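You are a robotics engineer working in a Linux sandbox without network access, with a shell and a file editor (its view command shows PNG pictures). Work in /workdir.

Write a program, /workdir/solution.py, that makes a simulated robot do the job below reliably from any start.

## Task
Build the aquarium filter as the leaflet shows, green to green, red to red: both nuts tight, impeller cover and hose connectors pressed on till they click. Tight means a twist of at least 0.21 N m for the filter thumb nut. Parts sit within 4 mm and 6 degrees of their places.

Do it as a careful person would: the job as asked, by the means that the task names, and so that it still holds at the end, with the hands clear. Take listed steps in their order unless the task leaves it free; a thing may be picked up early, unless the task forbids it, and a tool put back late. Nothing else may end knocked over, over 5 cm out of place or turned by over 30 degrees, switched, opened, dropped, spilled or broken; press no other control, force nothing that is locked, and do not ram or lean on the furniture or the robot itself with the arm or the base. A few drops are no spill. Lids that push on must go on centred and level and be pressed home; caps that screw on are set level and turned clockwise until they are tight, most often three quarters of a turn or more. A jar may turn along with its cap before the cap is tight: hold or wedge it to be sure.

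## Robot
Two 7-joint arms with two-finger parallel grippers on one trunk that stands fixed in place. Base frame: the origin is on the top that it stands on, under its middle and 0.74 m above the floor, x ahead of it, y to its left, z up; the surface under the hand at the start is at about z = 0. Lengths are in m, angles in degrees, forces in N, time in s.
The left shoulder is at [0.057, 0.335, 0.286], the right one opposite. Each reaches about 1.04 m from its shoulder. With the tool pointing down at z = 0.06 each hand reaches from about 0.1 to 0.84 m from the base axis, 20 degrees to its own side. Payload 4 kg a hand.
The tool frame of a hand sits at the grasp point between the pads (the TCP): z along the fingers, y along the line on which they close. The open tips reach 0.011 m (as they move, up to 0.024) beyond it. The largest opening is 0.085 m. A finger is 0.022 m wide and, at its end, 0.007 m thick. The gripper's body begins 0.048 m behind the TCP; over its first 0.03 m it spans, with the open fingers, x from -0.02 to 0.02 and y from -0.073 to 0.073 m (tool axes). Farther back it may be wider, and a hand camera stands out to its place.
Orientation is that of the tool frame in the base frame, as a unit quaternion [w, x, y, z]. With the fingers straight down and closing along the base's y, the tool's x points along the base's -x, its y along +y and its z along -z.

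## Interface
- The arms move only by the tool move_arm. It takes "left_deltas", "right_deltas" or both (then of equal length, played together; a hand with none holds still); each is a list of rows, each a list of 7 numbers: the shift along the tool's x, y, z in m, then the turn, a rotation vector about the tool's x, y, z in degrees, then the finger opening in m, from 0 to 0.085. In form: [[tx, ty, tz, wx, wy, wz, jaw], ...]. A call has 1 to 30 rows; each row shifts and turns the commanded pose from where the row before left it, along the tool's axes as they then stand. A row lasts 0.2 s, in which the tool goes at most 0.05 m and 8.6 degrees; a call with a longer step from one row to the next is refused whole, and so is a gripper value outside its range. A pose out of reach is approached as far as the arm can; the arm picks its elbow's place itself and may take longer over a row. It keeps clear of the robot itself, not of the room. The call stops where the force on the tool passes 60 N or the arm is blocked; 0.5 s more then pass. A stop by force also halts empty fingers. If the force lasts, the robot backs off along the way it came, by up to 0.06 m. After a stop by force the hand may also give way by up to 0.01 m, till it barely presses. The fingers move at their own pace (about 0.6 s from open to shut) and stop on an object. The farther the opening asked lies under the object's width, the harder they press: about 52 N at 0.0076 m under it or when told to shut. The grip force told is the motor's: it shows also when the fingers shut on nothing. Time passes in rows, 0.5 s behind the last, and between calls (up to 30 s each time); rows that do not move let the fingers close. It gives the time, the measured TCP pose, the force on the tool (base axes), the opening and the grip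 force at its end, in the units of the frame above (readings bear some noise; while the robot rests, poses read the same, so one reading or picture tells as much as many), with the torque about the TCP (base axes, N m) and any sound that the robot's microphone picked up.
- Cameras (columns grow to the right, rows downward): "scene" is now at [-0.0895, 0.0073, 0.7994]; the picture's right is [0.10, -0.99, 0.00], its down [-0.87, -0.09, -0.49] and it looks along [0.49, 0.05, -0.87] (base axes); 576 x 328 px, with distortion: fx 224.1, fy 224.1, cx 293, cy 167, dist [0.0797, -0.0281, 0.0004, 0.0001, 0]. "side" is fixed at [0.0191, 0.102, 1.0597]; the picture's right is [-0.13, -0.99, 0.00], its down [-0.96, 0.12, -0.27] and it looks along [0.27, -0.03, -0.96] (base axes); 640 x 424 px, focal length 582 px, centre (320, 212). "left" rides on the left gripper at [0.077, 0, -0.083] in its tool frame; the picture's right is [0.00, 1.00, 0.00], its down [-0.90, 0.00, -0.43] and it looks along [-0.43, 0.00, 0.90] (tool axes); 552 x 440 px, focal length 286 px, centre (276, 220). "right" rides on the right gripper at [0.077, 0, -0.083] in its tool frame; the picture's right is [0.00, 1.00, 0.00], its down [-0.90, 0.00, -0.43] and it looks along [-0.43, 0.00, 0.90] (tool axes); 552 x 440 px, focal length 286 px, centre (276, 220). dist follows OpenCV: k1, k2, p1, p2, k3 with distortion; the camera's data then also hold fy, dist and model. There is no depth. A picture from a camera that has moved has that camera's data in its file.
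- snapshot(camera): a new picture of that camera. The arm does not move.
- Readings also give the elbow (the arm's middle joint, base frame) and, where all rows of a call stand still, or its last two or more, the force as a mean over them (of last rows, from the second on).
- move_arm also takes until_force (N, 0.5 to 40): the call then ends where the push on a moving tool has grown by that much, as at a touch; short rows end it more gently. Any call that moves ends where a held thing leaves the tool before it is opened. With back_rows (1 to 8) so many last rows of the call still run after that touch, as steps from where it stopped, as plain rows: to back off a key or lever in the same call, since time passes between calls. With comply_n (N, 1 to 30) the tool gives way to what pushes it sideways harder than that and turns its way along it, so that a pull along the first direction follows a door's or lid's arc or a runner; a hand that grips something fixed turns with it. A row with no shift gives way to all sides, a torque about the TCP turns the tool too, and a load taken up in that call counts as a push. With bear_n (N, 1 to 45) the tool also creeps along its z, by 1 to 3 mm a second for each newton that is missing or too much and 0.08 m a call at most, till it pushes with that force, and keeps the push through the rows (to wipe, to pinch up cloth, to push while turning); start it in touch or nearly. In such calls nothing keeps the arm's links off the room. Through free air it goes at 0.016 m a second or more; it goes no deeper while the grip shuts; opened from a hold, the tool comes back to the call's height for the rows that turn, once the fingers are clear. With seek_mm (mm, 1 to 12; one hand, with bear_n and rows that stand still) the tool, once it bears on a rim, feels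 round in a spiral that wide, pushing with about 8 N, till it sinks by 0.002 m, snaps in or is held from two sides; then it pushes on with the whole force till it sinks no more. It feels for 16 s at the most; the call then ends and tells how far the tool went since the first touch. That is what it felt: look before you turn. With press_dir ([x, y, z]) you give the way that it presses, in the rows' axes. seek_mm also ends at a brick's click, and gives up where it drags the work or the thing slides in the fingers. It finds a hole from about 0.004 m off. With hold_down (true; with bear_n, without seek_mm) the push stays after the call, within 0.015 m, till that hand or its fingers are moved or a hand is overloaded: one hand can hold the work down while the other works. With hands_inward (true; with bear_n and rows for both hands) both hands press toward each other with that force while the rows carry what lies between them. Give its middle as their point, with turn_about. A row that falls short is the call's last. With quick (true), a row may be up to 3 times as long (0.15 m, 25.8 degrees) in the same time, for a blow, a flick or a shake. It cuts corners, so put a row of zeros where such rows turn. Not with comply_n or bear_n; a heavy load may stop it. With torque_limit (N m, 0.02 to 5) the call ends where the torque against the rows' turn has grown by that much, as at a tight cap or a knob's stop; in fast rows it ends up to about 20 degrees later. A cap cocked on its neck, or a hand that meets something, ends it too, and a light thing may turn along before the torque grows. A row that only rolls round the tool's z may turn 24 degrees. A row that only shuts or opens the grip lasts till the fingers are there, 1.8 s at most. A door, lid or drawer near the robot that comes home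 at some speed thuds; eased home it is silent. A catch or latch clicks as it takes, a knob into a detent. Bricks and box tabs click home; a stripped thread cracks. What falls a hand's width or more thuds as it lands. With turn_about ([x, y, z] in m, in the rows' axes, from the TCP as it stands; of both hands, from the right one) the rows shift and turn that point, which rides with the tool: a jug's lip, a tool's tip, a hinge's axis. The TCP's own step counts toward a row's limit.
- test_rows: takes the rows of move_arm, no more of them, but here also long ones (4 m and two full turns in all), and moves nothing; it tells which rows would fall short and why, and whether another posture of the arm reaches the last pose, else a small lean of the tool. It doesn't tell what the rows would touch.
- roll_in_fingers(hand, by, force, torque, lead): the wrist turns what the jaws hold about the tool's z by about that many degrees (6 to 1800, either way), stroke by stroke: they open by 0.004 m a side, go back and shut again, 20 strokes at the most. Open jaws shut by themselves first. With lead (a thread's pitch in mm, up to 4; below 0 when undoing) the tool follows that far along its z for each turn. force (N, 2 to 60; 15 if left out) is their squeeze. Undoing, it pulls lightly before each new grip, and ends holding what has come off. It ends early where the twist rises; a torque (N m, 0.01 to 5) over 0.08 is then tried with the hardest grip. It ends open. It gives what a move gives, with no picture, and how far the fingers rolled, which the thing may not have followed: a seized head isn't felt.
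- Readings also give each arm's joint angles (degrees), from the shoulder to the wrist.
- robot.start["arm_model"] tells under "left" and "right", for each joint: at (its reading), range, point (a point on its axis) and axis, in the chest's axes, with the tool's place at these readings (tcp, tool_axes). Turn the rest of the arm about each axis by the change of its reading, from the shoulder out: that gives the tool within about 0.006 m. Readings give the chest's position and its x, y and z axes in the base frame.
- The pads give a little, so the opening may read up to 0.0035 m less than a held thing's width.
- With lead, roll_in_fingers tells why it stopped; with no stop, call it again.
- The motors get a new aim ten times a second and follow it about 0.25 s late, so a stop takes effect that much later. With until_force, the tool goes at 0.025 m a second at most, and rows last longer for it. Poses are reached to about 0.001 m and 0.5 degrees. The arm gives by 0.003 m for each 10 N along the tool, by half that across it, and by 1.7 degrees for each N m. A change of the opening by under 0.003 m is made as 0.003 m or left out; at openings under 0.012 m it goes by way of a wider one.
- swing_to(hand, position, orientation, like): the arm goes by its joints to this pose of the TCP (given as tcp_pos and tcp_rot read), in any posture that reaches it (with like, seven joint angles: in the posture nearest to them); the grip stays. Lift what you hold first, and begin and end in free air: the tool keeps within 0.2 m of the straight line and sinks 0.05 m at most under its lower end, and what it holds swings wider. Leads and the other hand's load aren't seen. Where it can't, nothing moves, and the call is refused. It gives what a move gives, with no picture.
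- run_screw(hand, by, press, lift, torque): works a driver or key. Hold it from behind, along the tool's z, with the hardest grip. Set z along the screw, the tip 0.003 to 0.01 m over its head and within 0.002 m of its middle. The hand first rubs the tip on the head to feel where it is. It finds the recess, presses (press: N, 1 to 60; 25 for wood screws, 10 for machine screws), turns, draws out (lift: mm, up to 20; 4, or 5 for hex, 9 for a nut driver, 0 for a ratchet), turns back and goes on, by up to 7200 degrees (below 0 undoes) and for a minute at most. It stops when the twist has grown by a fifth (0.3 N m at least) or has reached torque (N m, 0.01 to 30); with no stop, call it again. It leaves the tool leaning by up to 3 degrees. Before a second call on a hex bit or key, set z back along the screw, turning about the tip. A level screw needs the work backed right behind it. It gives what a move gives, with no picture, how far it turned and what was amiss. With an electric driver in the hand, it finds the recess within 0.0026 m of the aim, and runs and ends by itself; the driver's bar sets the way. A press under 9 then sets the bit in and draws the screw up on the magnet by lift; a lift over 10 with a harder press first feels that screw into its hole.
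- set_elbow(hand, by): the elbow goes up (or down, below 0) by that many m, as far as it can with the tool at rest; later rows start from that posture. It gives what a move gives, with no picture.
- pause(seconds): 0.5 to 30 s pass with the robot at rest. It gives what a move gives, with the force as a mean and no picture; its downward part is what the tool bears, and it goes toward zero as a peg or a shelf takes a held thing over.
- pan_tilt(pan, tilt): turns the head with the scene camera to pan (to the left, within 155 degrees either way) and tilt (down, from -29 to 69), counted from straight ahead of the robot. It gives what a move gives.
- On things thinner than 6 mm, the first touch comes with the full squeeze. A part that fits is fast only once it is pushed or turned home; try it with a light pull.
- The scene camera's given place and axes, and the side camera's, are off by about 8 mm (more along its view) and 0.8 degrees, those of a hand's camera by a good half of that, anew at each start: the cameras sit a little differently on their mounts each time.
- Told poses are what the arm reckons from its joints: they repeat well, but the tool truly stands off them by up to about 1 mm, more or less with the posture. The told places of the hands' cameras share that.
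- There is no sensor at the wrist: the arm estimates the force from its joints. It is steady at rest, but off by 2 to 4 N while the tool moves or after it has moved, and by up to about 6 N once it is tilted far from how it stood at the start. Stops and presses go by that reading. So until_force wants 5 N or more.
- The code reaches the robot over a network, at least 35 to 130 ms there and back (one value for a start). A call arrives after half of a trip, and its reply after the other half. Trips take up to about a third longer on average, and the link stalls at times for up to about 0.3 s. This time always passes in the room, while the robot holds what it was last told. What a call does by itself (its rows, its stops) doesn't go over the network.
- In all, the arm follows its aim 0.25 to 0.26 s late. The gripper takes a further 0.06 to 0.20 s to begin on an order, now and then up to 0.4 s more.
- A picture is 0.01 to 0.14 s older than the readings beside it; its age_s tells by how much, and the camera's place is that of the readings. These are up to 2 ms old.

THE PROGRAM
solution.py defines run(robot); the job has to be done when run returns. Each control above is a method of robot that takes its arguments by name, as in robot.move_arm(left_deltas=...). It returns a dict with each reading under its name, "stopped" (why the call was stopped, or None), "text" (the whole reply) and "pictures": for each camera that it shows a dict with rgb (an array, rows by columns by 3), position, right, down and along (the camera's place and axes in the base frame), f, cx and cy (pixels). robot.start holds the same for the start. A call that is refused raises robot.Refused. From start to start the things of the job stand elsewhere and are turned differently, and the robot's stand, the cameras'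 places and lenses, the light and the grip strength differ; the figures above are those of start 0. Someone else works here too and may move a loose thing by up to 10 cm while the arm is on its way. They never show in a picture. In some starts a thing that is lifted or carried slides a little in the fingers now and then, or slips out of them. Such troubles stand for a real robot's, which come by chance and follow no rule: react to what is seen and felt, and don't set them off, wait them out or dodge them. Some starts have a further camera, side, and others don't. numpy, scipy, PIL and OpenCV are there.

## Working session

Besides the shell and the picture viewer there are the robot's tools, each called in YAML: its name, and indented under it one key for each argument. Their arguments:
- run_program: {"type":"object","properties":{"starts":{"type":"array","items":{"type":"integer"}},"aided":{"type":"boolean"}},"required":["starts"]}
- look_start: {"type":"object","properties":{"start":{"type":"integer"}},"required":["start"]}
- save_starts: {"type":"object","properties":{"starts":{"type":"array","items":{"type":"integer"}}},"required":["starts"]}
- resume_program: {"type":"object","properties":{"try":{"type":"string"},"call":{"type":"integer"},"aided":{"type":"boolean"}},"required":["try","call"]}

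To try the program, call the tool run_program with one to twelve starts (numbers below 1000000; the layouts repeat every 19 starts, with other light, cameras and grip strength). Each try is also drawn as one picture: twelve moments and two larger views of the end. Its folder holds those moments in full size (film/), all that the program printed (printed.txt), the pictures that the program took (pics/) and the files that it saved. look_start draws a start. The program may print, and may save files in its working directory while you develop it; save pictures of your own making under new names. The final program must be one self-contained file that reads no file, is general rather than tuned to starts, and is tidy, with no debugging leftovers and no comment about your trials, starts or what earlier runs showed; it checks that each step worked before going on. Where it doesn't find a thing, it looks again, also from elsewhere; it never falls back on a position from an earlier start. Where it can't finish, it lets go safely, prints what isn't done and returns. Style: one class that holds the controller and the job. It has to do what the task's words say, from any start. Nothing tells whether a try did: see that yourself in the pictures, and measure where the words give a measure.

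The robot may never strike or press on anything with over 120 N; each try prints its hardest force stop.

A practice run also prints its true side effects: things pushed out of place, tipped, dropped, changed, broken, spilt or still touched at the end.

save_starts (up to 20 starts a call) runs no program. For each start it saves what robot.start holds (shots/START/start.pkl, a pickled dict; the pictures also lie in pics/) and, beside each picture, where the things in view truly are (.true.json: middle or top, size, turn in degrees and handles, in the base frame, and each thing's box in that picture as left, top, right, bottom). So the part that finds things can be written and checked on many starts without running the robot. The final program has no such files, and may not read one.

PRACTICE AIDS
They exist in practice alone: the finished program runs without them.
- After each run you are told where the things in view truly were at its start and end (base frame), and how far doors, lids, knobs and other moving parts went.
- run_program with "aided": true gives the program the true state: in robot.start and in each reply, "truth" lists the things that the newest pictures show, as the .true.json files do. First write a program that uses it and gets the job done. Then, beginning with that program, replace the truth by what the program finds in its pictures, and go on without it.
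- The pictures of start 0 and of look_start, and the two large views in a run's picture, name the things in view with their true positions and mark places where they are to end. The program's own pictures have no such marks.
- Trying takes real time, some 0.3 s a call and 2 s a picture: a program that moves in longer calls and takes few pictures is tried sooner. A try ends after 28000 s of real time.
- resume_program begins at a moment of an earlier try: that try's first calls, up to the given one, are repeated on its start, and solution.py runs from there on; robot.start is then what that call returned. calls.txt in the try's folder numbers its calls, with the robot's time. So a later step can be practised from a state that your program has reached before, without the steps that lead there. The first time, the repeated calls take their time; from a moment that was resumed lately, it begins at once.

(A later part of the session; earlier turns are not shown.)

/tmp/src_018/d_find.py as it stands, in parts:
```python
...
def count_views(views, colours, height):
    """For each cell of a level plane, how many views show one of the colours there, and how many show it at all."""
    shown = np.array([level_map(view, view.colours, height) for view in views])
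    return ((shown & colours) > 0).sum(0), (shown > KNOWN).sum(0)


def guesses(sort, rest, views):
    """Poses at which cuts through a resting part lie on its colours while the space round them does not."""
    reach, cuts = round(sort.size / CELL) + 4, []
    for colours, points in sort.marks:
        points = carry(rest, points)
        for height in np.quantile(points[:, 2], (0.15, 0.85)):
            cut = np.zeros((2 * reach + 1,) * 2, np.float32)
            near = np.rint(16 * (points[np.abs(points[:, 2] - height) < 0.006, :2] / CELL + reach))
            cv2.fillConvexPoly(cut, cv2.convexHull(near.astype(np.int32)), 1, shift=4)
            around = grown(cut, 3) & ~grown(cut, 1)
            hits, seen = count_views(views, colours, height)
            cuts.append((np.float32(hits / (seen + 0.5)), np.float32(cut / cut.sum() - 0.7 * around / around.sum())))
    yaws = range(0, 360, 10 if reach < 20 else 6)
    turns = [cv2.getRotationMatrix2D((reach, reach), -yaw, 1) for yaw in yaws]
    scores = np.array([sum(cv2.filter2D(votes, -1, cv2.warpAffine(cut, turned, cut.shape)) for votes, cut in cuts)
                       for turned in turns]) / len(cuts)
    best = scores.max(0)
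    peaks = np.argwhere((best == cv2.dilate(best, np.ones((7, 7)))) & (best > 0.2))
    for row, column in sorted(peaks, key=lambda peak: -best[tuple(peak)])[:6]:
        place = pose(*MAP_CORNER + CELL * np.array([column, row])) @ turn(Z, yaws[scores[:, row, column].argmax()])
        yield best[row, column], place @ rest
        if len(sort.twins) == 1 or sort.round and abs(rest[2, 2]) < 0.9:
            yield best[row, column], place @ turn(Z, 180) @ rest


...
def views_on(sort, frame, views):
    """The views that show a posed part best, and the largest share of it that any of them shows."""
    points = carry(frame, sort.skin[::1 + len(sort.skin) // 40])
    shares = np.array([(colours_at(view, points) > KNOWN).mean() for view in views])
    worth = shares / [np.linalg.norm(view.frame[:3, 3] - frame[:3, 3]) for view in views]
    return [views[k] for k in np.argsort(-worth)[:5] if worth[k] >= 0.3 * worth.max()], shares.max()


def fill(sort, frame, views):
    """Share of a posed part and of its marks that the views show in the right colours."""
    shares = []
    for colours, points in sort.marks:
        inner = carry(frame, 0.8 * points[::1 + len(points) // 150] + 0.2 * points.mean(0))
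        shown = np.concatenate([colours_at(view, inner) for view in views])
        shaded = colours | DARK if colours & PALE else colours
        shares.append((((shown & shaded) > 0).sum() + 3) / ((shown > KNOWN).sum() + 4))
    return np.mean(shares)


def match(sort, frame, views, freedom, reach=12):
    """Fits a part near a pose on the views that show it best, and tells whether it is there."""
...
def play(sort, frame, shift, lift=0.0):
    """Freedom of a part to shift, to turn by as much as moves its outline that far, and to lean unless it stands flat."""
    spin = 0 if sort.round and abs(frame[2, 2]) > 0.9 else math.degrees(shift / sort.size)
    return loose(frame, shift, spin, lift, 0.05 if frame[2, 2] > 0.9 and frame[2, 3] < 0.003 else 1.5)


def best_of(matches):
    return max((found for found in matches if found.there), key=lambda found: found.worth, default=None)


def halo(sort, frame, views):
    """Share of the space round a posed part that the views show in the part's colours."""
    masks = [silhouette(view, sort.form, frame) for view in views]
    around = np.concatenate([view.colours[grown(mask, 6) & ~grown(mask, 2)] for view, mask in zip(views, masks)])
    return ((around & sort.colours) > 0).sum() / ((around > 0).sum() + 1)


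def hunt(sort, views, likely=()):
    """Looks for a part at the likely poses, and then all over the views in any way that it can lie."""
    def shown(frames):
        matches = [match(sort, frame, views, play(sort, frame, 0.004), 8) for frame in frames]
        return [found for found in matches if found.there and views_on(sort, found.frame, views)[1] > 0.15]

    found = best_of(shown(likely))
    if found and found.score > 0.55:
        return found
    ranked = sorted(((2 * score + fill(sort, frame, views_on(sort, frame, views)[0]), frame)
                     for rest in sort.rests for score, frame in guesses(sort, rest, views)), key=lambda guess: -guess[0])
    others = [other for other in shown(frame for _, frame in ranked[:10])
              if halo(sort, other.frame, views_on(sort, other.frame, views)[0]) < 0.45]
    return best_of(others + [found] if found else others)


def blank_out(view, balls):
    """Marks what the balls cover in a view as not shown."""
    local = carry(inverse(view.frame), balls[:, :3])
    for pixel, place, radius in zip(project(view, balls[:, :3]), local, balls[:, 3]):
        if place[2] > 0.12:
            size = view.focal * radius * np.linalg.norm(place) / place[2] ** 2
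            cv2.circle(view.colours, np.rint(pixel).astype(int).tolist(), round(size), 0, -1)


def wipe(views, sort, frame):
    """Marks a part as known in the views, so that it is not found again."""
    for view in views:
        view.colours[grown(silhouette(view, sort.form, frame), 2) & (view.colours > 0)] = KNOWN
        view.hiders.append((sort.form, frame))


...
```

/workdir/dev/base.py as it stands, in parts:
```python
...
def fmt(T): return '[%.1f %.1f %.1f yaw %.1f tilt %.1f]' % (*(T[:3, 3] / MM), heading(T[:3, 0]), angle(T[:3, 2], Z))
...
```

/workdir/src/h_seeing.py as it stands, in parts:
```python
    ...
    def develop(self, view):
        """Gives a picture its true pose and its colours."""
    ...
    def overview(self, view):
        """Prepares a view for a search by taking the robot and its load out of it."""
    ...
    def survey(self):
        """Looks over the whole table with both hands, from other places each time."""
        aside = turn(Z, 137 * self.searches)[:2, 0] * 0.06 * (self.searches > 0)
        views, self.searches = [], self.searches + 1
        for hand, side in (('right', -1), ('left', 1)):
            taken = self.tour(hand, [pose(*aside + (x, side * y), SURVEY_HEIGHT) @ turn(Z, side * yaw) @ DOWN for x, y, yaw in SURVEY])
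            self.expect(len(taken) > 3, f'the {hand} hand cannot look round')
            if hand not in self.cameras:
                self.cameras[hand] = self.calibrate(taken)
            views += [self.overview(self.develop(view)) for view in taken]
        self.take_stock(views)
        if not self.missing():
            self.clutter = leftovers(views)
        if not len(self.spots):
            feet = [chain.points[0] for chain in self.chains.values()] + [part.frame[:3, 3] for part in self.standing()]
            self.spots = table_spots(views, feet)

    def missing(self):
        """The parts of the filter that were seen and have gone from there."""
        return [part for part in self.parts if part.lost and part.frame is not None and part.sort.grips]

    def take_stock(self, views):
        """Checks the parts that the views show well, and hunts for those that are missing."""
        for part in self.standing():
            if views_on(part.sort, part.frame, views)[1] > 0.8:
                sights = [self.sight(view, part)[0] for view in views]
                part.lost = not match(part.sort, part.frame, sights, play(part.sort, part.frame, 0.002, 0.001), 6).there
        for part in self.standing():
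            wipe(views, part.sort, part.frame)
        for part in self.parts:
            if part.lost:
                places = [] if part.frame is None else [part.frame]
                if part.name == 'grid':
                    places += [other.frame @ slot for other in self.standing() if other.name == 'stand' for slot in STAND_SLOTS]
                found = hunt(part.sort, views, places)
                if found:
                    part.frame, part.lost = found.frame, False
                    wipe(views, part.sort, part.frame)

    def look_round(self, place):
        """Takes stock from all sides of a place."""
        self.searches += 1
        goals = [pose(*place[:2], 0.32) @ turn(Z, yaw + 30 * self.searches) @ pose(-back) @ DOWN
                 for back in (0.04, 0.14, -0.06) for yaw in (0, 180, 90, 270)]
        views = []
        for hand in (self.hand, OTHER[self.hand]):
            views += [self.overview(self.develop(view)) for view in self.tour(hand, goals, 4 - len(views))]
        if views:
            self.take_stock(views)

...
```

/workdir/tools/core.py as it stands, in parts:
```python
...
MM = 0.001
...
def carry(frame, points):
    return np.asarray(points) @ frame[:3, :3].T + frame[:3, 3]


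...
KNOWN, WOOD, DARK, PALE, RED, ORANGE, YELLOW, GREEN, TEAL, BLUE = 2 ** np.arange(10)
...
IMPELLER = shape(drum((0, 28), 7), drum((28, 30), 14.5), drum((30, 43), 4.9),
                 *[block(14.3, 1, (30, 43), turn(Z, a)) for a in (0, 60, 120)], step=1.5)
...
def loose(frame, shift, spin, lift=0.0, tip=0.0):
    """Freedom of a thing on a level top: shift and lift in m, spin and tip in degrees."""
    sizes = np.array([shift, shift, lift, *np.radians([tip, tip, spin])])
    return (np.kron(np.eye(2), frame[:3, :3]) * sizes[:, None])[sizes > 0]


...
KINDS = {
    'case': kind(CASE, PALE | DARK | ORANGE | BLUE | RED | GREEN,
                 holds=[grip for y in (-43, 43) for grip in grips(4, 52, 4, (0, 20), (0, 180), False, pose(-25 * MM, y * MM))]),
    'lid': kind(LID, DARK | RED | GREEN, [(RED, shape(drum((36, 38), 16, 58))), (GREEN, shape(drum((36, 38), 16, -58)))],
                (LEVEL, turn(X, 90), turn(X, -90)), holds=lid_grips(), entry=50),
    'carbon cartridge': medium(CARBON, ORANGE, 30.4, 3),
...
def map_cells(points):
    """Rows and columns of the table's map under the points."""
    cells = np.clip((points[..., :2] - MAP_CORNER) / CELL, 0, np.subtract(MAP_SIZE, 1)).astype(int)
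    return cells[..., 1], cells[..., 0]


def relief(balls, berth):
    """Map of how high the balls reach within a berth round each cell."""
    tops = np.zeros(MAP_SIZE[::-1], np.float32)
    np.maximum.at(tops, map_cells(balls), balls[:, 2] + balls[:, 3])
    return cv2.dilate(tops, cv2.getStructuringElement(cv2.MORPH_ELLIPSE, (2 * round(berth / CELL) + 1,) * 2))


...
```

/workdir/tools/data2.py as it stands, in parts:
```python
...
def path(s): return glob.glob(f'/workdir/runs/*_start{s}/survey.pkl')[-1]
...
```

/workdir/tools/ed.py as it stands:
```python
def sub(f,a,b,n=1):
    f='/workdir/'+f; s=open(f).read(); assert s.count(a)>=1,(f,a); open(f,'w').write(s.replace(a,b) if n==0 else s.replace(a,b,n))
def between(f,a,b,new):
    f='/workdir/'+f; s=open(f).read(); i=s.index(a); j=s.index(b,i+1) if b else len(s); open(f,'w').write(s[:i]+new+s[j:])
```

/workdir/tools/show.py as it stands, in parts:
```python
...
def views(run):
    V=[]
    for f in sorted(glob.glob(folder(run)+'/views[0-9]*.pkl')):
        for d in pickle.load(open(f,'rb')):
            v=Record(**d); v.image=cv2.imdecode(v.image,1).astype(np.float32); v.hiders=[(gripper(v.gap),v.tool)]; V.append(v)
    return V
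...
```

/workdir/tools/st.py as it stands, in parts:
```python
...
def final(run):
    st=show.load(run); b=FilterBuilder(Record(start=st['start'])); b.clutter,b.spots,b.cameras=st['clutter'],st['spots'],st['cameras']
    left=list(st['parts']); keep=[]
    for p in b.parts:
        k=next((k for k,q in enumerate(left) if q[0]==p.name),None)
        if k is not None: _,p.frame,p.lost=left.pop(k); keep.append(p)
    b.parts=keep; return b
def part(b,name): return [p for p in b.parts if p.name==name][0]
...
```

```bash
cd /workdir && cat tools/st.py tools/sv.py tools/det2.py tools/plan1.py tools/ed.py; cat dev/base.py dev/trace.py; cat tools/build.py
```

```text
# builder in the final state of a run
from sv import *
def final(run):
    st=show.load(run); b=FilterBuilder(Record(start=st['start'])); b.clutter,b.spots,b.cameras=st['clutter'],st['spots'],st['cameras']
    left=list(st['parts']); keep=[]
    for p in b.parts:
        k=next((k for k,q in enumerate(left) if q[0]==p.name),None)
        if k is not None: _,p.frame,p.lost=left.pop(k); keep.append(p)
    b.parts=keep; return b
def part(b,name): return [p for p in b.parts if p.name==name][0]
def why(b,p,top=10):
    print(p.name,fmt(p.frame)); rows=[]
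    for grip in p.sort.grips:
        for k,t in enumerate([p.frame@t@grip.frame for t in p.sort.twins]):
            if not points_down(t): continue
            t2=raised(t,max(0,MM-lowest(gripper(grip.width),t))); whole=gripper(min(OPEN,grip.width+.008),True)
            if lowest(whole,t2)<0: continue
            fr=[raised(t2,h) for h in (0,.02,.05,.1,.17)]
            for h in HANDS:
                c=b.stances(h,[t2],0.16)[1].min()
                r=dict(parts=min((clearance(whole,fr,balls_on(q)).min(),q.name) for q in b.standing(p)),clutter=(clearance(whole,fr,b.clutter).min(),''),body0=(clearance(whole,fr[:2],b.body(h)).min(),''),body=(clearance(whole,fr,b.body(h)).min(),''))
                rows.append((min(r['parts'][0],r['clutter'][0],r['body'][0]-.002)-(0.02 if c>20 else 0),h[0],grip.lean,'w%.0f'%(grip.width/MM),grip.fits,'toolz',t2[:3,2].round(2),'x',t2[:3,0].round(1),'cost %.1f'%c,{a:(round(x/MM),n) if n else round(x/MM) for a,(x,n) in r.items()}))
    for r in sorted(rows,key=lambda r:-r[0])[:top]: print('  ',*r[1:])
# survey of a run, offline
from lib import *
import show
_src=open('/workdir/dev/base.py').read(); exec(_src[_src.index('def fmt('):_src.index('class Spy')])
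def survey_views(run):
    st=show.load(run); b=FilterBuilder(Record(start=st['start'])); V=[]
    for f in sorted(glob.glob(show.folder(run)+'/views[0-9]*.pkl'))[:2]:
        for d in pickle.load(open(f,'rb')):
            v=Record(**d)
            if v.tool[2,3]>0.41 and v.n<66: v.image=cv2.imdecode(v.image,1).astype(np.float32); V.append(v)
    return b,V[:18]
PAL={0:(0,0,0),KNOWN:(90,0,90),WOOD:(90,150,200),DARK:(60,60,60),PALE:(230,230,230),BLUE:(255,80,0),GREEN:(0,200,0),TEAL:(170,170,0),RED:(0,0,255),ORANGE:(0,120,255),YELLOW:(0,255,255)}
def paint(c):
    o=np.zeros(c.shape+(3,),np.uint8)
    for k,x in PAL.items(): o[c==k]=x
    return o
# survey detection scores on all recorded surveys: true part's score, and the best wrong one
from sv import *
import time, re
def load_any(key):
    if key.startswith('010'):
        d=pickle.load(open(glob.glob(f'/workdir/runs/{key}/survey.pkl')[-1],'rb')); b=FilterBuilder(Record(start=d['start'])); V=[]
        for e in d['views']:
            v=Record(**e); v.image=cv2.imdecode(v.image,1).astype(np.float32)
            v.body=np.concatenate([b.mast(),b.pedestals()]+[beads(forward(b.chains[h],v.joints[h])[1][1:6],0.05) for h in HANDS]); V.append(v)
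        return b,V
    return survey_views(key)

_src=open('/workdir/dev/base.py').read(); exec(_src[_src.index('TRUE = {'):_src.index('class Spy')])
def truths(V):
    T=[]
    for v in V:
        for t in v.truth or []:
            if t['name'] in TRUE and not any(u['name']==t['name'] and np.linalg.norm(np.subtract(u['centre'],t['centre']))<0.01 for u in T): T.append(t)
    return T
if __name__=='__main__':
  for key in sys.argv[1:]:
    b,V=load_any(key); b.tour=lambda hand,goals:[v for v in V if v.hand==hand]; out=[]; _hunt=core.hunt
    def spy(sort,views,*a):
        f=_hunt(sort,views,*a); out.append((sort,f)); return f
    core.hunt=spy; t0=time.process_time(); b.survey(); core.hunt=_hunt; T=truths(V); txt=''
    for p,(s,f) in zip(b.parts,out):
        if not f: txt+=' %s:LOST'%p.name[:5]; continue
        c=carry(f.frame,s.middle if p.name not in('case','stand') else [0,0,0.06 if p.name=='case' else 0.013]); e=min([np.linalg.norm(c-t['centre'])/MM for t in T if TRUE[t['name']]==p.name],default=-1)
        txt+=' %s %.2f/%.0f%s'%(p.name[:3],f.score,e,'!!!' if e>5 else '')
    print(key[4:],txt,'%.0fs'%(time.process_time()-t0),flush=True)
# offline: survey from a recorded dataset, then plan every step
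from lib import *
_src=open('/workdir/dev/base.py').read(); exec(_src[_src.index('def fmt('):_src.index('class Spy')])
import time
def stocked(s):
    if s>28:
        import show
        run=('012_start%d' if s<38 else '015_start%d')%s; b=FilterBuilder(Record(start=show.load(run)['start'])); V=[v for v in show.views(run)[:18] if v.tool[2,3]>0.41]
    else:
      d=pickle.load(open(glob.glob(f'/workdir/runs/010_start{s}/survey.pkl')[-1],'rb')); b=FilterBuilder(Record(start=d['start'])); V=[]
      for e in d['views']:
        v=Record(**e); v.image=cv2.imdecode(v.image,1).astype(np.float32)
        v.body=np.concatenate([b.mast(),b.pedestals()]+[beads(forward(b.chains[h],v.joints[h])[1][1:6],0.05) for h in HANDS]); V.append(v)
    b.tour=lambda hand,goals:[v for v in V if v.hand==hand]; b.survey(); return b
def cached(s,fresh=False):
    f=f'/tmp/stock{s}.pkl'
    if fresh or not os.path.exists(f):
        b=stocked(s); pickle.dump((b.robot.start,[(p.frame,p.lost) for p in b.parts],b.clutter,b.spots),open(f,'wb'))
    st,P,c,sp=pickle.load(open(f,'rb')); b=FilterBuilder(Record(start=st)); b.clutter,b.spots=c,sp
    for p,(f,l) in zip(b.parts,P): p.frame,p.lost=f,l
    return b
class Dry(FilterBuilder):
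    """Plans with instant moves."""
    def call(self,control,**k):
        if control=='pan_tilt': self.reading['head pan, tilt']=[k['pan'],60]; self.txt+=' pan%d'%k['pan']
    def grasp(self,way):
        way.part.frame=way.part.frame@way.twin; self.hand=way.hand; self.load=way; way.taken=way.part.frame@inverse(way.hold); self.aims[way.hand]=way.taken
        self.txt+=' %s%s%d %.1f'%('' if way.part.name==self.now else way.part.name[:5]+':',way.hand[0],way.grip.lean,way.cost)
    pick=grasp
    def move(self,goal,pace=0): self.aims[self.hand]=goal
    def let_go(self): self.load.part.frame=self.aim@self.load.hold; self.load=None
    def look(self): pass
    def track(self,*a): pass
    def set_down(self,frame): self.load.part.frame=frame; self.load=None; self.txt+='>t%.0f'%angle(frame[:3,2],Z)
def plan(b,s):
    b.__class__=Dry; b.txt='cramp %.1f'%b.cramp(b.filter.frame); b.now=''; t0=time.process_time()
    try: b.make_room(); b.clear_round_case()
    except RuntimeError as e: b.txt+=' ***%s'%e
    b.txt+=' %.1f %.0fs'%(b.cramp(b.filter.frame),time.process_time()-t0)
    for name,x,z in LEAFLET:
        t=time.process_time(); part=[p for p in b.parts if p.name==name][0]; seat=pose(x*MM,0,z*MM); b.txt+='|'+name[:5]; b.now=name
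        try: b.fetch(part,seat); b.txt+='+%.1f'%b.seating(b.load,seat)[0]
        except RuntimeError as e: b.txt+=' ***%s'%e
        b.load=None; b.parts=[p for p in b.parts if p is not part]; b.filter.sort=with_part(b.filter.sort,part.sort,seat); dt=time.process_time()-t
        b.txt+=' %.0fs'%dt if dt>5 else ''
    print(s,b.txt,'total %.0fs'%(time.process_time()-t0),flush=True)
if __name__=='__main__':
    for s in map(int,sys.argv[1:]): plan(cached(s,'FRESH' in os.environ),s)
def sub(f,a,b,n=1):
    f='/workdir/'+f; s=open(f).read(); assert s.count(a)>=1,(f,a); open(f,'w').write(s.replace(a,b) if n==0 else s.replace(a,b,n))
def between(f,a,b,new):
    f='/workdir/'+f; s=open(f).read(); i=s.index(a); j=s.index(b,i+1) if b else len(s); open(f,'w').write(s[:i]+new+s[j:])
import pickle, time, traceback, os
np.set_printoptions(suppress=True, linewidth=200, precision=2)
LOGF = open('log.txt', 'w', buffering=1)
def log(*a): print(*a, file=LOGF)
def fmt(T): return '[%.1f %.1f %.1f yaw %.1f tilt %.1f]' % (*(T[:3, 3] / MM), heading(T[:3, 0]), angle(T[:3, 2], Z))
def fmtw(T):
    t = twist_of(T); return '(%.2f %.2f %.2f | %.2f %.2f %.2f)' % (*(t[:3] / MM), *np.degrees(t[3:]))
TRUE = {'filter case': 'case', 'drip stand': 'stand', 'filter impeller': 'impeller', 'impeller cover': 'cover', 'filter grid': 'grid',
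        'carbon cartridge': 'carbon cartridge', 'blue filter foam': 'blue foam', 'black filter foam': 'black foam', 'filter lid': 'lid',
        'filter thumb nut': 'nut', 'red hose connector': 'red connector', 'green hose connector': 'green connector'}
def true_frame(t):
    return pose(*t['centre']) @ turn(Z, t['yaw']) @ turn(Y, t['tilt'] if 'grid' not in t['name'] else 0) @ pose(z=-t['size'][2] / 2)
class Spy:
    def __init__(s, robot):
        s.robot, s.start, s.Refused, s.n, s.truth, s.hand = robot, robot.start, robot.Refused, 0, {}, 'right'
    def watch(s, o):
        T = o.get('truth') or []
        for t in T:
            old = s.seen.setdefault(t['name'], []); c = np.array(t['centre'])
            if any(np.linalg.norm(c - q) < 0.004 for q in old): continue
            held = s.dev and s.dev.load and TRUE.get(t['name']) == s.dev.load.part.name
            if len(old) >= (2 if t['name'] in ('filter grid', 'filter thumb nut') else 1) and not held: log('   TRUTH #%d' % s.n, t['name'], 'now', t['centre'], t['yaw'], t['tilt'], 'was', old[-1].tolist())
            if not held: old.append(c)
    dev = None; seen = {}
    def __getattr__(s, name):
        def f(**k):
            s.n += 1
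            h = s.hand = k.get('hand') or ('left' if 'left_deltas' in k else 'right' if 'right_deltas' in k else s.hand)
            a = {x: y for x, y in k.items() if 'deltas' not in x and x not in ('orientation', 'like', 'hand')}
            if 'position' in a: a['position'] = np.round(a['position'], 3).tolist()
            if name == 'move_arm':
                r = np.array(k[h + '_deltas']); a['rows'] = len(r); a['sum'] = np.round(r.sum(0)[:6] * [1e3, 1e3, 1e3, 1, 1, 1], 1).tolist(); a['jaw'] = round(float(r[-1, 6]) * 1e3, 1)
            try: o = getattr(s.robot, name)(**k)
            except s.robot.Refused as e:
                log('   #%d' % s.n, name, h, a, 'REFUSED', e); raise
            if name == 'test_rows':
                log('   #%d test' % s.n, h[0], len(k[h + '_deltas']), o['text'][:160].replace('\n', ' ')); return o
            s.watch(o)
            if name == 'snapshot': s.truth = o.get('truth'); log('   #%d snap' % s.n, k['camera'])
            elif h + '_tcp_pos' in o:
                extra = [l for l in o['text'].split('\n') if l.strip() and not l.startswith(('left_', 'right_', 'time', 'chest', 'head pan')) and 'joints allow' not in l and not l.startswith('truth')]
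                log('   #%d t%.0f' % (s.n, o['time']), name, h[0], a, '->', (np.array(o[h + '_tcp_pos']) * 1e3).round(1).tolist(), 'F', o[h + '_wrist_force'], 'M', o[h + '_torque'],
                    'gap %.1f %.0fN' % (o[h + '_finger_gap'] * 1e3, o[h + '_finger_force']), 'STOP' if o['stopped'] else '', ' | '.join(extra).replace('; the commanded pose now lies on the row\'s line, as far along as the tool got', '')[:500],
                    {x: y for x, y in o.items() if not x.startswith(('left', 'right', 'time', 'chest', 'head', 'text', 'stopped', 'pictures', 'truth'))} or '')
            return o
        return f
_match = match
def match(sort, frame, views, freedom, reach=12):
    f = _match(sort, frame, views, freedom, reach); f.start = frame; MATCHES.append(f); del MATCHES[:-40]; return f
MATCHES = []
_in_fingers = in_fingers
def in_fingers(*a):
    f = _in_fingers(*a); MATCHES.append(f); return f
_near_by = near_by
def near_by(sort, frame, *a):
    f = _near_by(sort, frame, *a); f.start = frame; NEAR.append(f); return f
NEAR = []
def tell(f): return 'score %.2f fill %.2f n %d %s' % (f.score, f.fill, f.count, fmtw(inverse(f.start) @ f.frame))
class Dev(FilterBuilder):
    views = []; setbacks = []
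    def snap(self):
        v = super().snap(); v.n = self.robot.n; v.truth = self.robot.truth; v.notes = []; self.views.append(v)
        if len(self.views) > 30: self.flush(10)
        return v
    def flush(self, count):
        out = []
        for v in self.views[:count]:
            d = {k: x for k, x in vars(v).items() if k not in ('hiders', 'colours')}; d['image'] = cv2.imencode('.png', v.image.astype(np.uint8))[1]; out.append(d)
        del self.views[:count]
        if out: pickle.dump(out, open('views%04d.pkl' % out[0]['n'], 'wb'))
    def calibrate(self, views):
        c = super().calibrate(views); log('calib %.2f' % c.score, fmtw(inverse(MOUNT) @ c.true), c.balance); return c
    def take_stock(self, views):
        t = time.process_time(); before = {id(p): p.lost for p in self.parts}; super().take_stock(views)
        log('stock %.0fs' % (time.process_time() - t), *['%s %s;' % (p.name, 'LOST' if p.lost else fmt(p.frame)) for p in self.parts if p.lost or before[id(p)]])
        for v in views: v.notes += [(p.sort.form, p.frame) for p in self.standing()]
    def err(self, name, sort, frame, view):
        c = carry(frame, sort.middle); T = [t for t in view.truth or [] if TRUE.get(t['name']) == name]
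        if not T: return 'ERR ?'
        t = min(T, key=lambda t: np.linalg.norm(c - t['centre'])); e = (c - t['centre']) / MM
        if name == 'case': e = (carry(frame, [0, 0, 0.06]) - t['centre']) / MM
        return 'ERR %.1f %.1f %.1f tilt %.0f/%.0f%s' % (*e, angle(frame[:3, 2], Z), t['tilt'], ' BAD' if np.abs(e).max() > 3 else '')
    def track(self, part, view, *a):
        NEAR.clear()
        try: super().track(part, view, *a)
        finally:
            f = NEAR[0]
            log('track', part.name, tell(f), fmt(f.frame), self.err(part.name, part.sort, f.frame, view), 'flip %.2f' % (NEAR[1].worth - f.worth) if len(NEAR) > 1 else ''); view.notes.append((part.sort.form, f.frame))
    def convey(self, goal):
        t = time.process_time(); ok = super().convey(goal); log('convey', ok, 'cpu %.1f' % (time.process_time() - t)); return ok
    def vault(self, goal, *a):
        ok = super().vault(goal, *a)
        if self.held or not ok: log('vault', ok, 'LOADED' if self.held else '')
        return ok
    def check_load(self, view):
        L = self.load; hold = L.hold; MATCHES.clear(); view.load = (L.part.name, L.hold, L.grip, L.score); view.others = [(p.name, p.frame) for p in self.parts if not p.lost and p is not L.part]
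        try: super().check_load(view)
        finally:
            if MATCHES:
                f = MATCHES[-1]; view.notes.append((L.part.sort.form, f.frame)); view.held = f.frame
                log('load', L.part.name, 'score %.2f fill %.2f n %d tries %d' % (f.score, f.fill, f.count, len(MATCHES)), 'change', fmtw(inverse(view.tool) @ f.frame @ inverse(hold)), self.err(L.part.name, L.part.sort, f.frame, view))
    def confirm(self, part, seat, leeway):
        try: super().confirm(part, seat, leeway)
        finally:
            v = self.views[-1]; off = self.standing_in(part, seat)[0]
            log('confirm', part.name, 'lost' if part.lost else '', 'off', (off / MM).round(1), 'leeway', leeway, 'tilt %.1f' % angle(part.frame[:3, 2], Z), self.err(part.name, part.sort, part.frame, v)); v.notes.append((part.sort.form, part.frame))
    def stopover(self, ways, seat):
        t = time.process_time()
        try: return super().stopover(ways, seat)
        finally:
            if time.process_time() - t > 15 and not os.path.exists('plan.pkl'):
                pickle.dump(({k: v for k, v in self.robot.start.items() if k != 'pictures'}, [(p.name, p.sort, p.frame, p.lost) for p in self.parts], self.clutter, self.spots, seat, ways[0].part.name), open('plan.pkl', 'wb'))
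    def height_over(self, seat):
        if getattr(self, 'hn', 0) != self.robot.n: log('   at', fmtw(inverse(self.filter.frame @ seat) @ self.tool() @ self.load.hold))
        self.hn = self.robot.n; return super().height_over(seat)
    def grasp(self, way):
        log('pick', way.part.name, way.hand, 'lean', way.grip.lean, 'fits', way.grip.fits, 'cost %.1f' % way.cost, 'cpu %.0f' % time.process_time()); super().grasp(way)
    def set_down(self, frame): log('set down', fmt(frame)); super().set_down(frame)
    def persist(self, step, *a): self.step = a[0].name if a else step.__name__; log('=====', self.step, '#%d' % self.robot.n); super().persist(step, *a)
    def note(self, trouble): log('SETBACK #%d' % self.robot.n, trouble); self.setbacks.append('%s #%d: %s' % (self.step, self.robot.n, str(trouble)[:50]))
    def dump(self):
        self.flush(99)
        pickle.dump(dict(start={k: v for k, v in self.robot.start.items() if k != 'pictures'}, parts=[(p.name, p.frame, p.lost) for p in self.parts], clutter=self.clutter, spots=self.spots, cameras=self.cameras), open('state.pkl', 'wb'))
def run(robot):
    d = Dev(Spy(robot)); d.robot.dev = d
    try: d.build()
    except Exception: log(traceback.format_exc()); print(traceback.format_exc()[-500:])
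    log('END', d.setbacks); print(len(d.setbacks), 'setbacks'); d.dump()
import glob,sys
src=''.join(open(f).read() for f in sorted(glob.glob('/workdir/src/[a-y]_*.py')))
if len(sys.argv)>1:
    for f in sys.argv[1:]: src+='\n\n'+open(f).read()
else: src+=open('/workdir/src/z_run.py').read()
open('/workdir/solution.py','w').write(src); compile(src,'solution.py','exec'); print(len(src.splitlines()),'lines')
```

```bash
cd /workdir && cat tools/show.py tools/det3.py tools/det4.py tools/lib.py; ls runs/018_start84 | head -30; du -sh runs; df -h . | tail -1
```

```text
from lib import *
def folder(run): return sorted(glob.glob(f'/workdir/runs/{run}*'))[-1]
def load(run): return pickle.load(open(folder(run)+'/state.pkl','rb'))
def views(run):
    V=[]
    for f in sorted(glob.glob(folder(run)+'/views[0-9]*.pkl')):
        for d in pickle.load(open(f,'rb')):
            v=Record(**d); v.image=cv2.imdecode(v.image,1).astype(np.float32); v.hiders=[(gripper(v.gap),v.tool)]; V.append(v)
    return V
def overlay(v,scale=1.7,crop=None,notes=None):
    items=v.notes if notes is None else notes
    im=np.clip(v.image[...,::-1],0,255)/255.; im=(255*im**(1/1.3)).astype(np.uint8)
    x0,y0,x1,y1=crop or (0,0,552,440)
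    im=cv2.warpAffine(im,np.array([[scale,0,-x0*scale],[0,scale,-y0*scale]],float),(int((x1-x0)*scale),int((y1-y0)*scale)),flags=cv2.INTER_CUBIC)
    for k,(form,frame) in enumerate(items):
        p=probe(form,frame,Record(**{**vars(v),'hiders':v.hiders+[o for j,o in enumerate(items) if j!=k and o[0] is not form]}),2)
        if p is None: continue
        for q,w in zip(p.pixels,(p.weight*(np.abs(p.offset)<0.8)).max(1)): cv2.circle(im,tuple(np.rint((q-[x0,y0])*scale*16).astype(int)),14,(0,255,0) if w>0.4 else (255,0,255),-1,cv2.LINE_AA,4)
    return im
if __name__=='__main__':
    ims=[];labels=[]; run=sys.argv[1]; V=views(run); sc=float(sys.argv[3]); crop=eval(os.environ.get('CROP','None'))
    for a in sys.argv[4:]:
        if 'start' in a: run=a; V=views(run); continue
        n=int(a); v=min(V,key=lambda v:abs(v.n-abs(n))); ims.append(overlay(v,sc,crop,[] if n<0 else None)); labels.append(f'{run[4:]} #{v.n}')
    montage(ims,int(sys.argv[2]),'/workdir/view/a.png',1,labels)
# all hypotheses for the small parts in recorded surveys -> /tmp/hyp_<key>.pkl
from det2 import *
def prepared(key):
    b,V=load_any(key); T=truths(V)
    for h in HANDS: b.cameras[h]=b.calibrate([v for v in V if v.hand==h])
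    V=[b.overview(b.develop(v)) for v in V]
    for t in T:
        n=TRUE[t['name']]
        if n not in ('cover','nut','impeller') and 'conn' not in n: wipe(V,KINDS[n],true_frame(t))
    return b,V,T
if __name__=='__main__':
  for key in sys.argv[1:]:
    try: b,V,T=prepared(key)
    except Exception as e: print(key,'skip',e); continue
    out=[]
    for n in ('cover','nut','nut','impeller','red connector','green connector'):
        sort=KINDS[n]; M=[]; _m=core.match
        def spy(s,frame,views,*a):
            f=_m(s,frame,views,*a); M.append(f); return f
        core.match=spy; best=hunt(sort,V); core.match=_m; rows=[]
        for f in M:
            c=carry(f.frame,sort.middle); ts=[t for t in T if TRUE[t['name']]==n]
            if not ts: continue
            t=min(ts,key=lambda t:np.linalg.norm(c-t['centre']))
            rows.append(dict(tilt=angle(f.frame[:3,2],Z),true=t['tilt'],err=np.linalg.norm(c-t['centre'])/MM,score=f.score,fill=f.fill,count=f.count,halo=halo(sort,f.frame,views_on(sort,f.frame,V)[0]),best=f is best))
        out.append((n,rows))
        if best: wipe(V,sort,best.frame)
    pickle.dump(out,open(f'/tmp/hyp_{key}.pkl','wb'))
import pickle,glob,numpy as np,collections
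rules={'worth':lambda r:r['score']+r['fill']/2,
 'w-halo':lambda r:r['score']+r['fill']/2-r['halo']/2,
 'z.25':lambda r:np.log(max(1e-3,(r['score']-.25))*np.sqrt(r['count']))*.35+r['fill']/2,
 'z.25-halo':lambda r:np.log(max(1e-3,(r['score']-.25))*np.sqrt(r['count']))*.35+r['fill']/2-r['halo']/2,
 'sum.3-halo':lambda r:np.log(max(1e-3,(r['score']-.3))*r['count'])*.3+r['fill']/2-r['halo']/2}
res=collections.defaultdict(list)
for f in sorted(glob.glob('/tmp/hyp_*')):
    for n,rows in pickle.load(open(f,'rb')):
        rows=[r for r in rows if r['score']>.42 and r['fill']>.5 and r['halo']<.45]
        ok=lambda r:abs(r['tilt']-r['true'])<15 and r['err']<6
        g=[r for r in rows if ok(r)]; w=[r for r in rows if not ok(r)]
        if not g:
            print('no good',f[9:-4],n,len(w)); continue
        for k,rule in rules.items():
            if w: res[n.split()[-1],k].append((max(map(rule,g))-max(map(rule,w)),f[9:-4]))
for k,v in sorted(res.items()): v.sort(); print(k,len(v),' '.join('%.2f'%a for a,_ in v[:7]),'med %.2f'%v[len(v)//2][0],v[0][1])
import glob,os,sys,pickle,json
sys.path.insert(0,'/workdir/tools')
from montage import montage
SRC=''.join(open(f).read() for f in sorted(glob.glob('/workdir/src/[a-y]_*.py')))
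if open('/workdir/tools/core.py').read()!=SRC: open('/workdir/tools/core.%d'%os.getpid(),'w').write(SRC); os.rename('/workdir/tools/core.%d'%os.getpid(),'/workdir/tools/core.py')
from core import *
import core
def draw(view,items,scale=2,crop=None,gain=1.3,hiders=True):
    im=np.clip(view.image[...,::-1],0,255)/255.; im=(255*im**(1/gain)).astype(np.uint8)
    pts=[]
    for form,frame in items:
        p=probe(form,frame,view,view.hiders if hiders else [],2)
        if p is not None: pts.append((p.pixels,(p.weight*(np.abs(p.offset)<0.8)).max(1)))
    x0,y0,x1,y1=0,0,im.shape[1],im.shape[0]
    if crop and pts:
        a=np.concatenate([p for p,_ in pts]); c=(a.min(0)+a.max(0))/2; h=max(a.max(0)-a.min(0))/2+12
        x0,y0=c-h; scale=crop/(2*h); size=(crop,crop)
    else: size=(int(x1*scale),int(y1*scale))
    im=cv2.warpAffine(im,np.array([[scale,0,-x0*scale],[0,scale,-y0*scale]]),size,flags=cv2.INTER_CUBIC)
    for p,w in pts:
        for q,k in zip(p,w): cv2.circle(im,tuple(np.rint((q-[x0,y0])*scale*16).astype(int)),16,(0,255,0) if k>0.4 else (255,0,255),-1,cv2.LINE_AA,4)
    return im
calls.txt
film
film.png
log.txt
pics
printed.txt
solution.py
state.pkl
views0006.pkl
views0037.pkl
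views0076.pkl
views0129.pkl
views0194.pkl
views0252.pkl
views0305.pkl
views0356.pkl
views0400.pkl
views0462.pkl
views0589.pkl
2.6G	runs
/dev/vda        252G  4.6G   77G   6% /
```

```bash
cd /workdir && grep -nE "^(=====|SETBACK|END|pick|set down|vault|convey False|stock|   TRUTH)" runs/018_start84/log.txt | sed -n '1,200p' | cut -c1-220 | tail -50; python3 tools/show.py 018_start84 2 1.3 -470 -473 -476 -479
```

```text
631:   TRUTH #446 filter thumb nut now [0.177, -0.24, 0.114] -2.0 0 was [0.341, -0.262, 0.009]
635:===== nut #448
636:pick nut left lean 0 fits True cost 2.9 cpu 87
656:SETBACK #464 stopped in row 9 (left hand): the held thing left the tool; the commanded pose is now the measured one
658:   TRUTH #466 filter thumb nut now [0.2, -0.297, 0.013] 126.0 90 was [0.177, -0.24, 0.114]
673:stock 1s nut [490.2 -266.6 0.0 yaw 0.0 tilt 0.0];
674:SETBACK #479 no hand can take the nut
679:vault False 
697:stock 0s
698:SETBACK #499 no hand can take the nut
703:vault False 
720:convey False cpu 0.1
721:vault False 
732:convey False cpu 0.1
752:vault False 
765:convey False cpu 0.1
766:vault False 
775:convey False cpu 0.1
776:vault False 
787:convey False cpu 0.1
788:vault False 
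797:convey False cpu 0.1
824:stock 0s
825:SETBACK #612 no hand can take the nut
833:vault False 
839:convey False cpu 0.1
840:vault False 
851:convey False cpu 0.1
860:vault False 
867:convey False cpu 0.1
882:vault False 
889:convey False cpu 0.1
890:vault False 
905:convey False cpu 0.1
906:vault False 
913:convey False cpu 0.1
918:vault False 
927:convey False cpu 0.1
936:stock 0s
937:SETBACK #708 no hand can take the nut
953:stock 0s
954:SETBACK #723 no hand can take the nut
973:stock 0s
974:SETBACK #741 no hand can take the nut
989:vault False 
1007:stock 0s
1008:SETBACK #771 no hand can take the nut
1028:stock 0s
1029:SETBACK #790 no hand can take the nut
1031:END ['lid #347: stopped in row 6 (left hand): the held thing left ', 'nut #464: stopped in row 9 (left hand): the held thing left ', 'nut #479: no hand can take the nut', 'nut #499: no hand can take the nut', 'nut #
```

View /workdir/view/a.png

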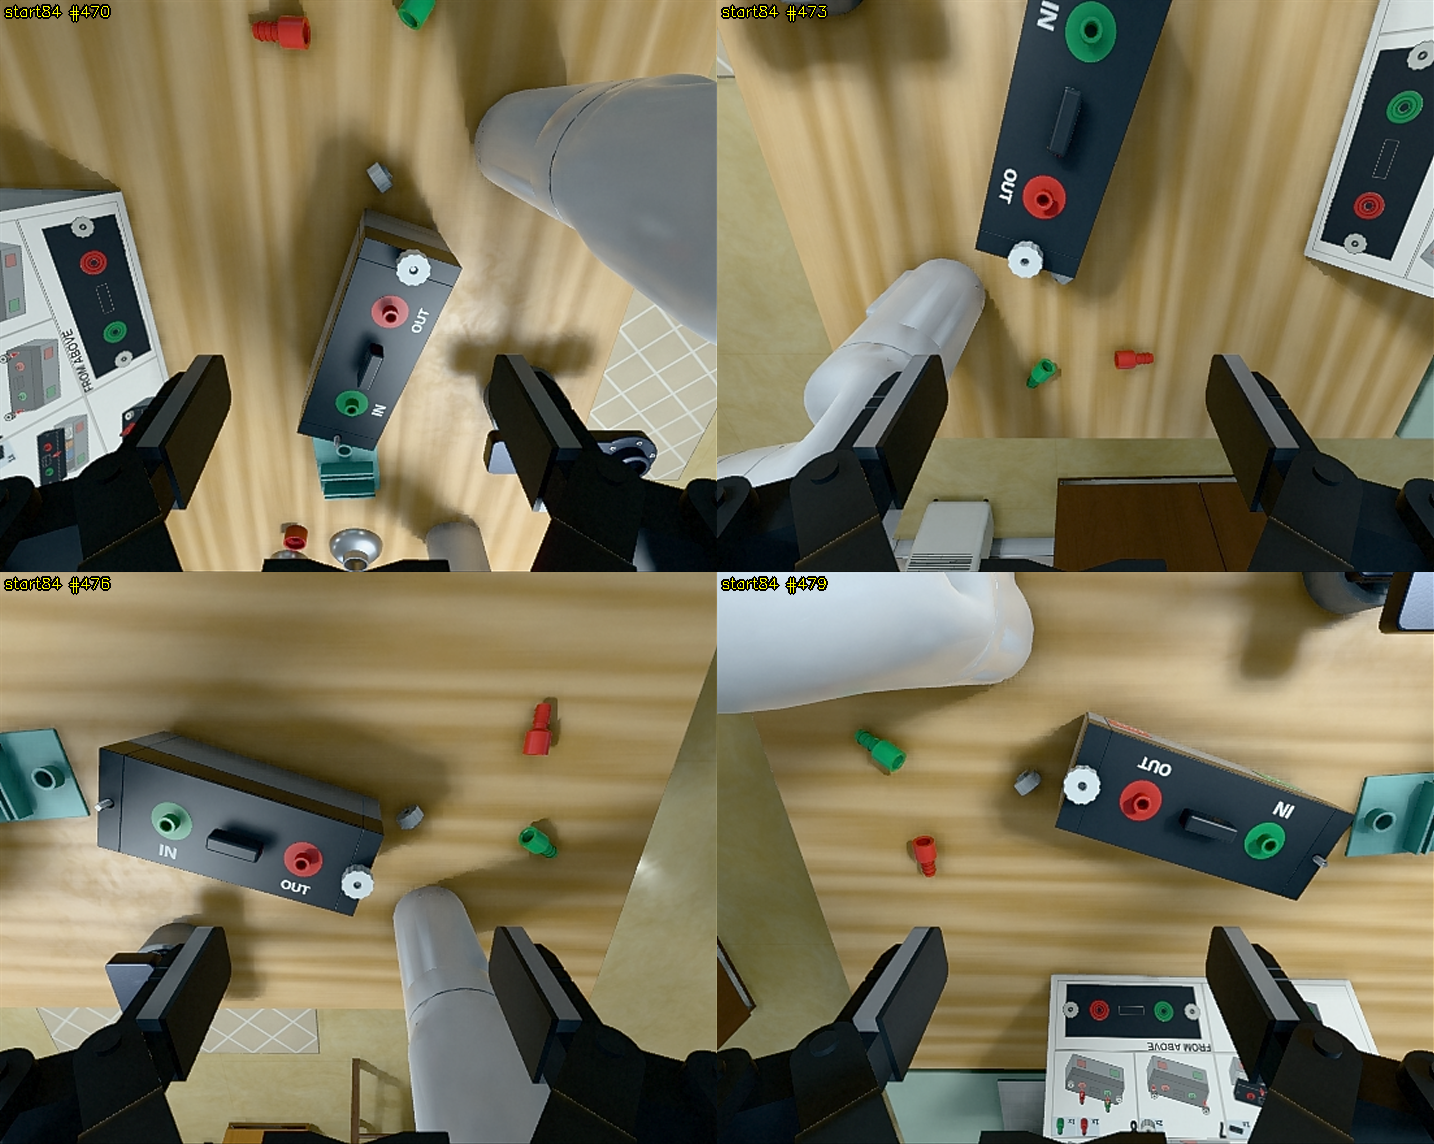

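```bash
cd /workdir && cat > /tmp/e1.py <<'EOF'
import sys; sys.path.insert(0,'/workdir/tools')
from ed import *
sub('src/d_find.py','''def guesses(sort, rest, views):''','''def shaded(colours):
    """Pale things look dark in a shadow."""
    return colours | DARK if colours & PALE else colours


def guesses(sort, rest, views):''')
sub('src/d_find.py','hits, seen = count_views(views, colours, height)\n            cuts','hits, seen = count_views(views, shaded(colours), height)\n            cuts')
sub('src/d_find.py','''        shaded = colours | DARK if colours & PALE else colours
        shares.append((((shown & shaded) > 0)''','''        shares.append((((shown & shaded(colours)) > 0)''')
between('src/d_find.py','def hunt(','def blank_out','''def hunt(sort, views, likely, taken):
    """Looks for a part at the likely poses and all over the views, in any way that it can lie, save on taken cells of the map."""
    def shown(frames):
        matches = [match(sort, frame, views, play(sort, frame, 0.004), 8) for frame in frames]
        return [found for found in matches if found.there and views_on(sort, found.frame, views)[1] > 0.15
                and not taken[map_cells(carry(found.frame, sort.middle))]]

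    found = best_of(shown(likely))
    if found and found.score > 0.55 and not sort.round:
        return found
    ranked = sorted(((2 * score + fill(sort, frame, views_on(sort, frame, views)[0]), frame)
                     for rest in sort.rests for score, frame in guesses(sort, rest, views)), key=lambda guess: -guess[0])
    others = [other for other in shown(frame for _, frame in ranked[:12])
              if halo(sort, other.frame, views_on(sort, other.frame, views)[0]) < 0.45]
    return best_of(others + [found] if found else others)


''')
sub('src/d_find.py','''    return loose(frame, shift, spin, lift, 0.05 if frame[2, 2] > 0.9 and frame[2, 3] < 0.003 else 1.5)''','''    freedom = loose(frame, shift, spin, lift, 0.05 if frame[2, 2] > 0.9 and frame[2, 3] < 0.003 else 1.5)
    return np.r_[freedom, [[0, 0, 0, 0, 0, min(0.3, shift / 0.008)]]] if sort.form is IMPELLER else freedom''')
sub('src/d_find.py','''and to lean unless it stands flat."""''','''and to lean unless it stands flat.

    Of the round parts only the impeller shows how it is turned about its axis.
    """''')
sub('src/h_seeing.py','''        self.take_stock(views)
        if not self.missing():''','''        self.take_stock(views, self.clutter[:0])
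        if not self.missing():''')
sub('src/h_seeing.py','''    def take_stock(self, views):
        """Checks the parts that the views show well, and hunts for those that are missing."""''','''    def take_stock(self, views, clutter):
        """Checks the parts that the views show well, and hunts off the clutter for those that are missing."""''')
sub('src/h_seeing.py','hunt(part.sort, views, places)','hunt(part.sort, views, places, relief(clutter, 0))')
sub('src/h_seeing.py','''        if views:
            self.take_stock(views)''','''        if views:
            self.take_stock(views, self.clutter)''')
sub('dev/base.py','def take_stock(self, views):','def take_stock(self, views, *a):'); sub('dev/base.py','super().take_stock(views)','super().take_stock(views, *a)')
sub('tools/det3.py','hunt(sort,V)','hunt(sort,V,[],relief(np.zeros((0,4)),0))')
EOF
python3 /tmp/e1.py
cat > tools/hunt1.py <<'EOF'
# hunt for one part in given views of a run: hunt1.py RUN name n0 n1
from st import *
run,name,n0,n1=sys.argv[1],sys.argv[2],int(sys.argv[3]),int(sys.argv[4])
b=final(run); V=[v for v in show.views(run) if n0<=v.n<=n1]; V=[b.overview(b.develop(v)) for v in V]
for form,frame in V[0].notes:
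    if len(form.solids)!=len(KINDS[name].form.solids) or np.abs(form.corners-KINDS[name].form.corners).max()>1e-6: wipe(V,Record(form=form),frame)
T=[t for v in V for t in v.truth or [] if name.split()[0] in t['name']]; print({(tuple(t['centre']),t['tilt']) for t in T})
_m=core.match; sort=KINDS[name]
def spy(s,frame,views,*a):
    f=_m(s,frame,views,*a); print('  ',fmt(f.frame),(carry(f.frame,s.middle)/MM).round(0),'score %.2f fill %.2f n %d halo %.2f'%(f.score,f.fill,f.count,halo(sort,f.frame,views_on(sort,f.frame,V)[0]))); return f
core.match=spy; f=hunt(sort,V,[],relief(b.clutter,0)); print(f and fmt(f.frame))
EOF
cd tools && OMP_NUM_THREADS=1 python3 hunt1.py 018_start84 nut 470 479
```

```text
{((0.177, -0.24, 0.114), 0), ((0.2, -0.297, 0.013), 90)}
   [190.2 -296.4 13.8 yaw 3.3 tilt 90.0] [ 199. -295.   14.] score 0.45 fill 0.99 n 107 halo 0.00
   [210.0 -295.2 13.8 yaw -170.6 tilt 89.7] [ 202. -298.   14.] score 0.51 fill 0.97 n 111 halo 0.00
   [202.2 -294.5 0.0 yaw 0.0 tilt 0.0] [ 202. -294.    9.] score 0.46 fill 0.97 n 99 halo 0.00
   [199.6 -296.9 17.0 yaw -180.0 tilt 179.3] [ 199. -297.    9.] score 0.45 fill 0.95 n 154 halo 0.01
   [0.2 94.6 13.8 yaw -130.4 tilt 89.6] [-5. 88. 14.] score 0.45 fill 0.92 n 35 halo 0.20
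   [-14.7 83.6 13.8 yaw -135.6 tilt 90.2] [-8. 89. 14.] score 0.45 fill 0.99 n 28 halo 0.17
   [-16.5 90.9 0.0 yaw 140.0 tilt 0.0] [-17.  91.   9.] score 0.32 fill 0.99 n 26 halo 0.12
   [-19.1 94.7 17.0 yaw -40.0 tilt 179.7] [-19.  95.   9.] score 0.37 fill 0.99 n 40 halo 0.12
   [487.2 -276.0 13.8 yaw -87.7 tilt 90.7] [ 486. -268.   14.] score 0.45 fill 1.00 n 102 halo 0.29
   [487.4 -269.6 13.8 yaw -93.3 tilt 89.6] [ 486. -278.   14.] score 0.44 fill 0.69 n 108 halo 0.37
   [490.2 -266.6 0.0 yaw 0.0 tilt 0.0] [ 490. -267.    8.] score 0.47 fill 1.00 n 94 halo 0.26
   [489.9 -266.5 17.0 yaw -180.0 tilt 179.6] [ 490. -266.    9.] score 0.40 fill 0.99 n 144 halo 0.25
[210.0 -295.2 13.8 yaw -170.6 tilt 89.7]Traceback (most recent call last):
  File "/tmp/e1.py", line 46, in <module>
    sub('dev/base.py','def take_stock(self, views):','def take_stock(self, views, *a):'); sub('dev/base.py','super().take_stock(views)','super().take_stock(views, *a)')
    ~~~^^^^^^^^^^^^^^^^^^^^^^^^^^^^^^^^^^^^^^^^^^^^^^^^^^^^^^^^^^^^^^^^^^^^^^^^^^^^^^^^^
  File "/workdir/tools/ed.py", line 2, in sub
    f='/workdir/'+f; s=open(f).read(); assert s.count(a)>=1,(f,a); open(f,'w').write(s.replace(a,b) if n==0 else s.replace(a,b,n))
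                                              ^^^^^^^^^^^^^
AssertionError: ('/workdir/dev/base.py', 'def take_stock(self, views):')
```

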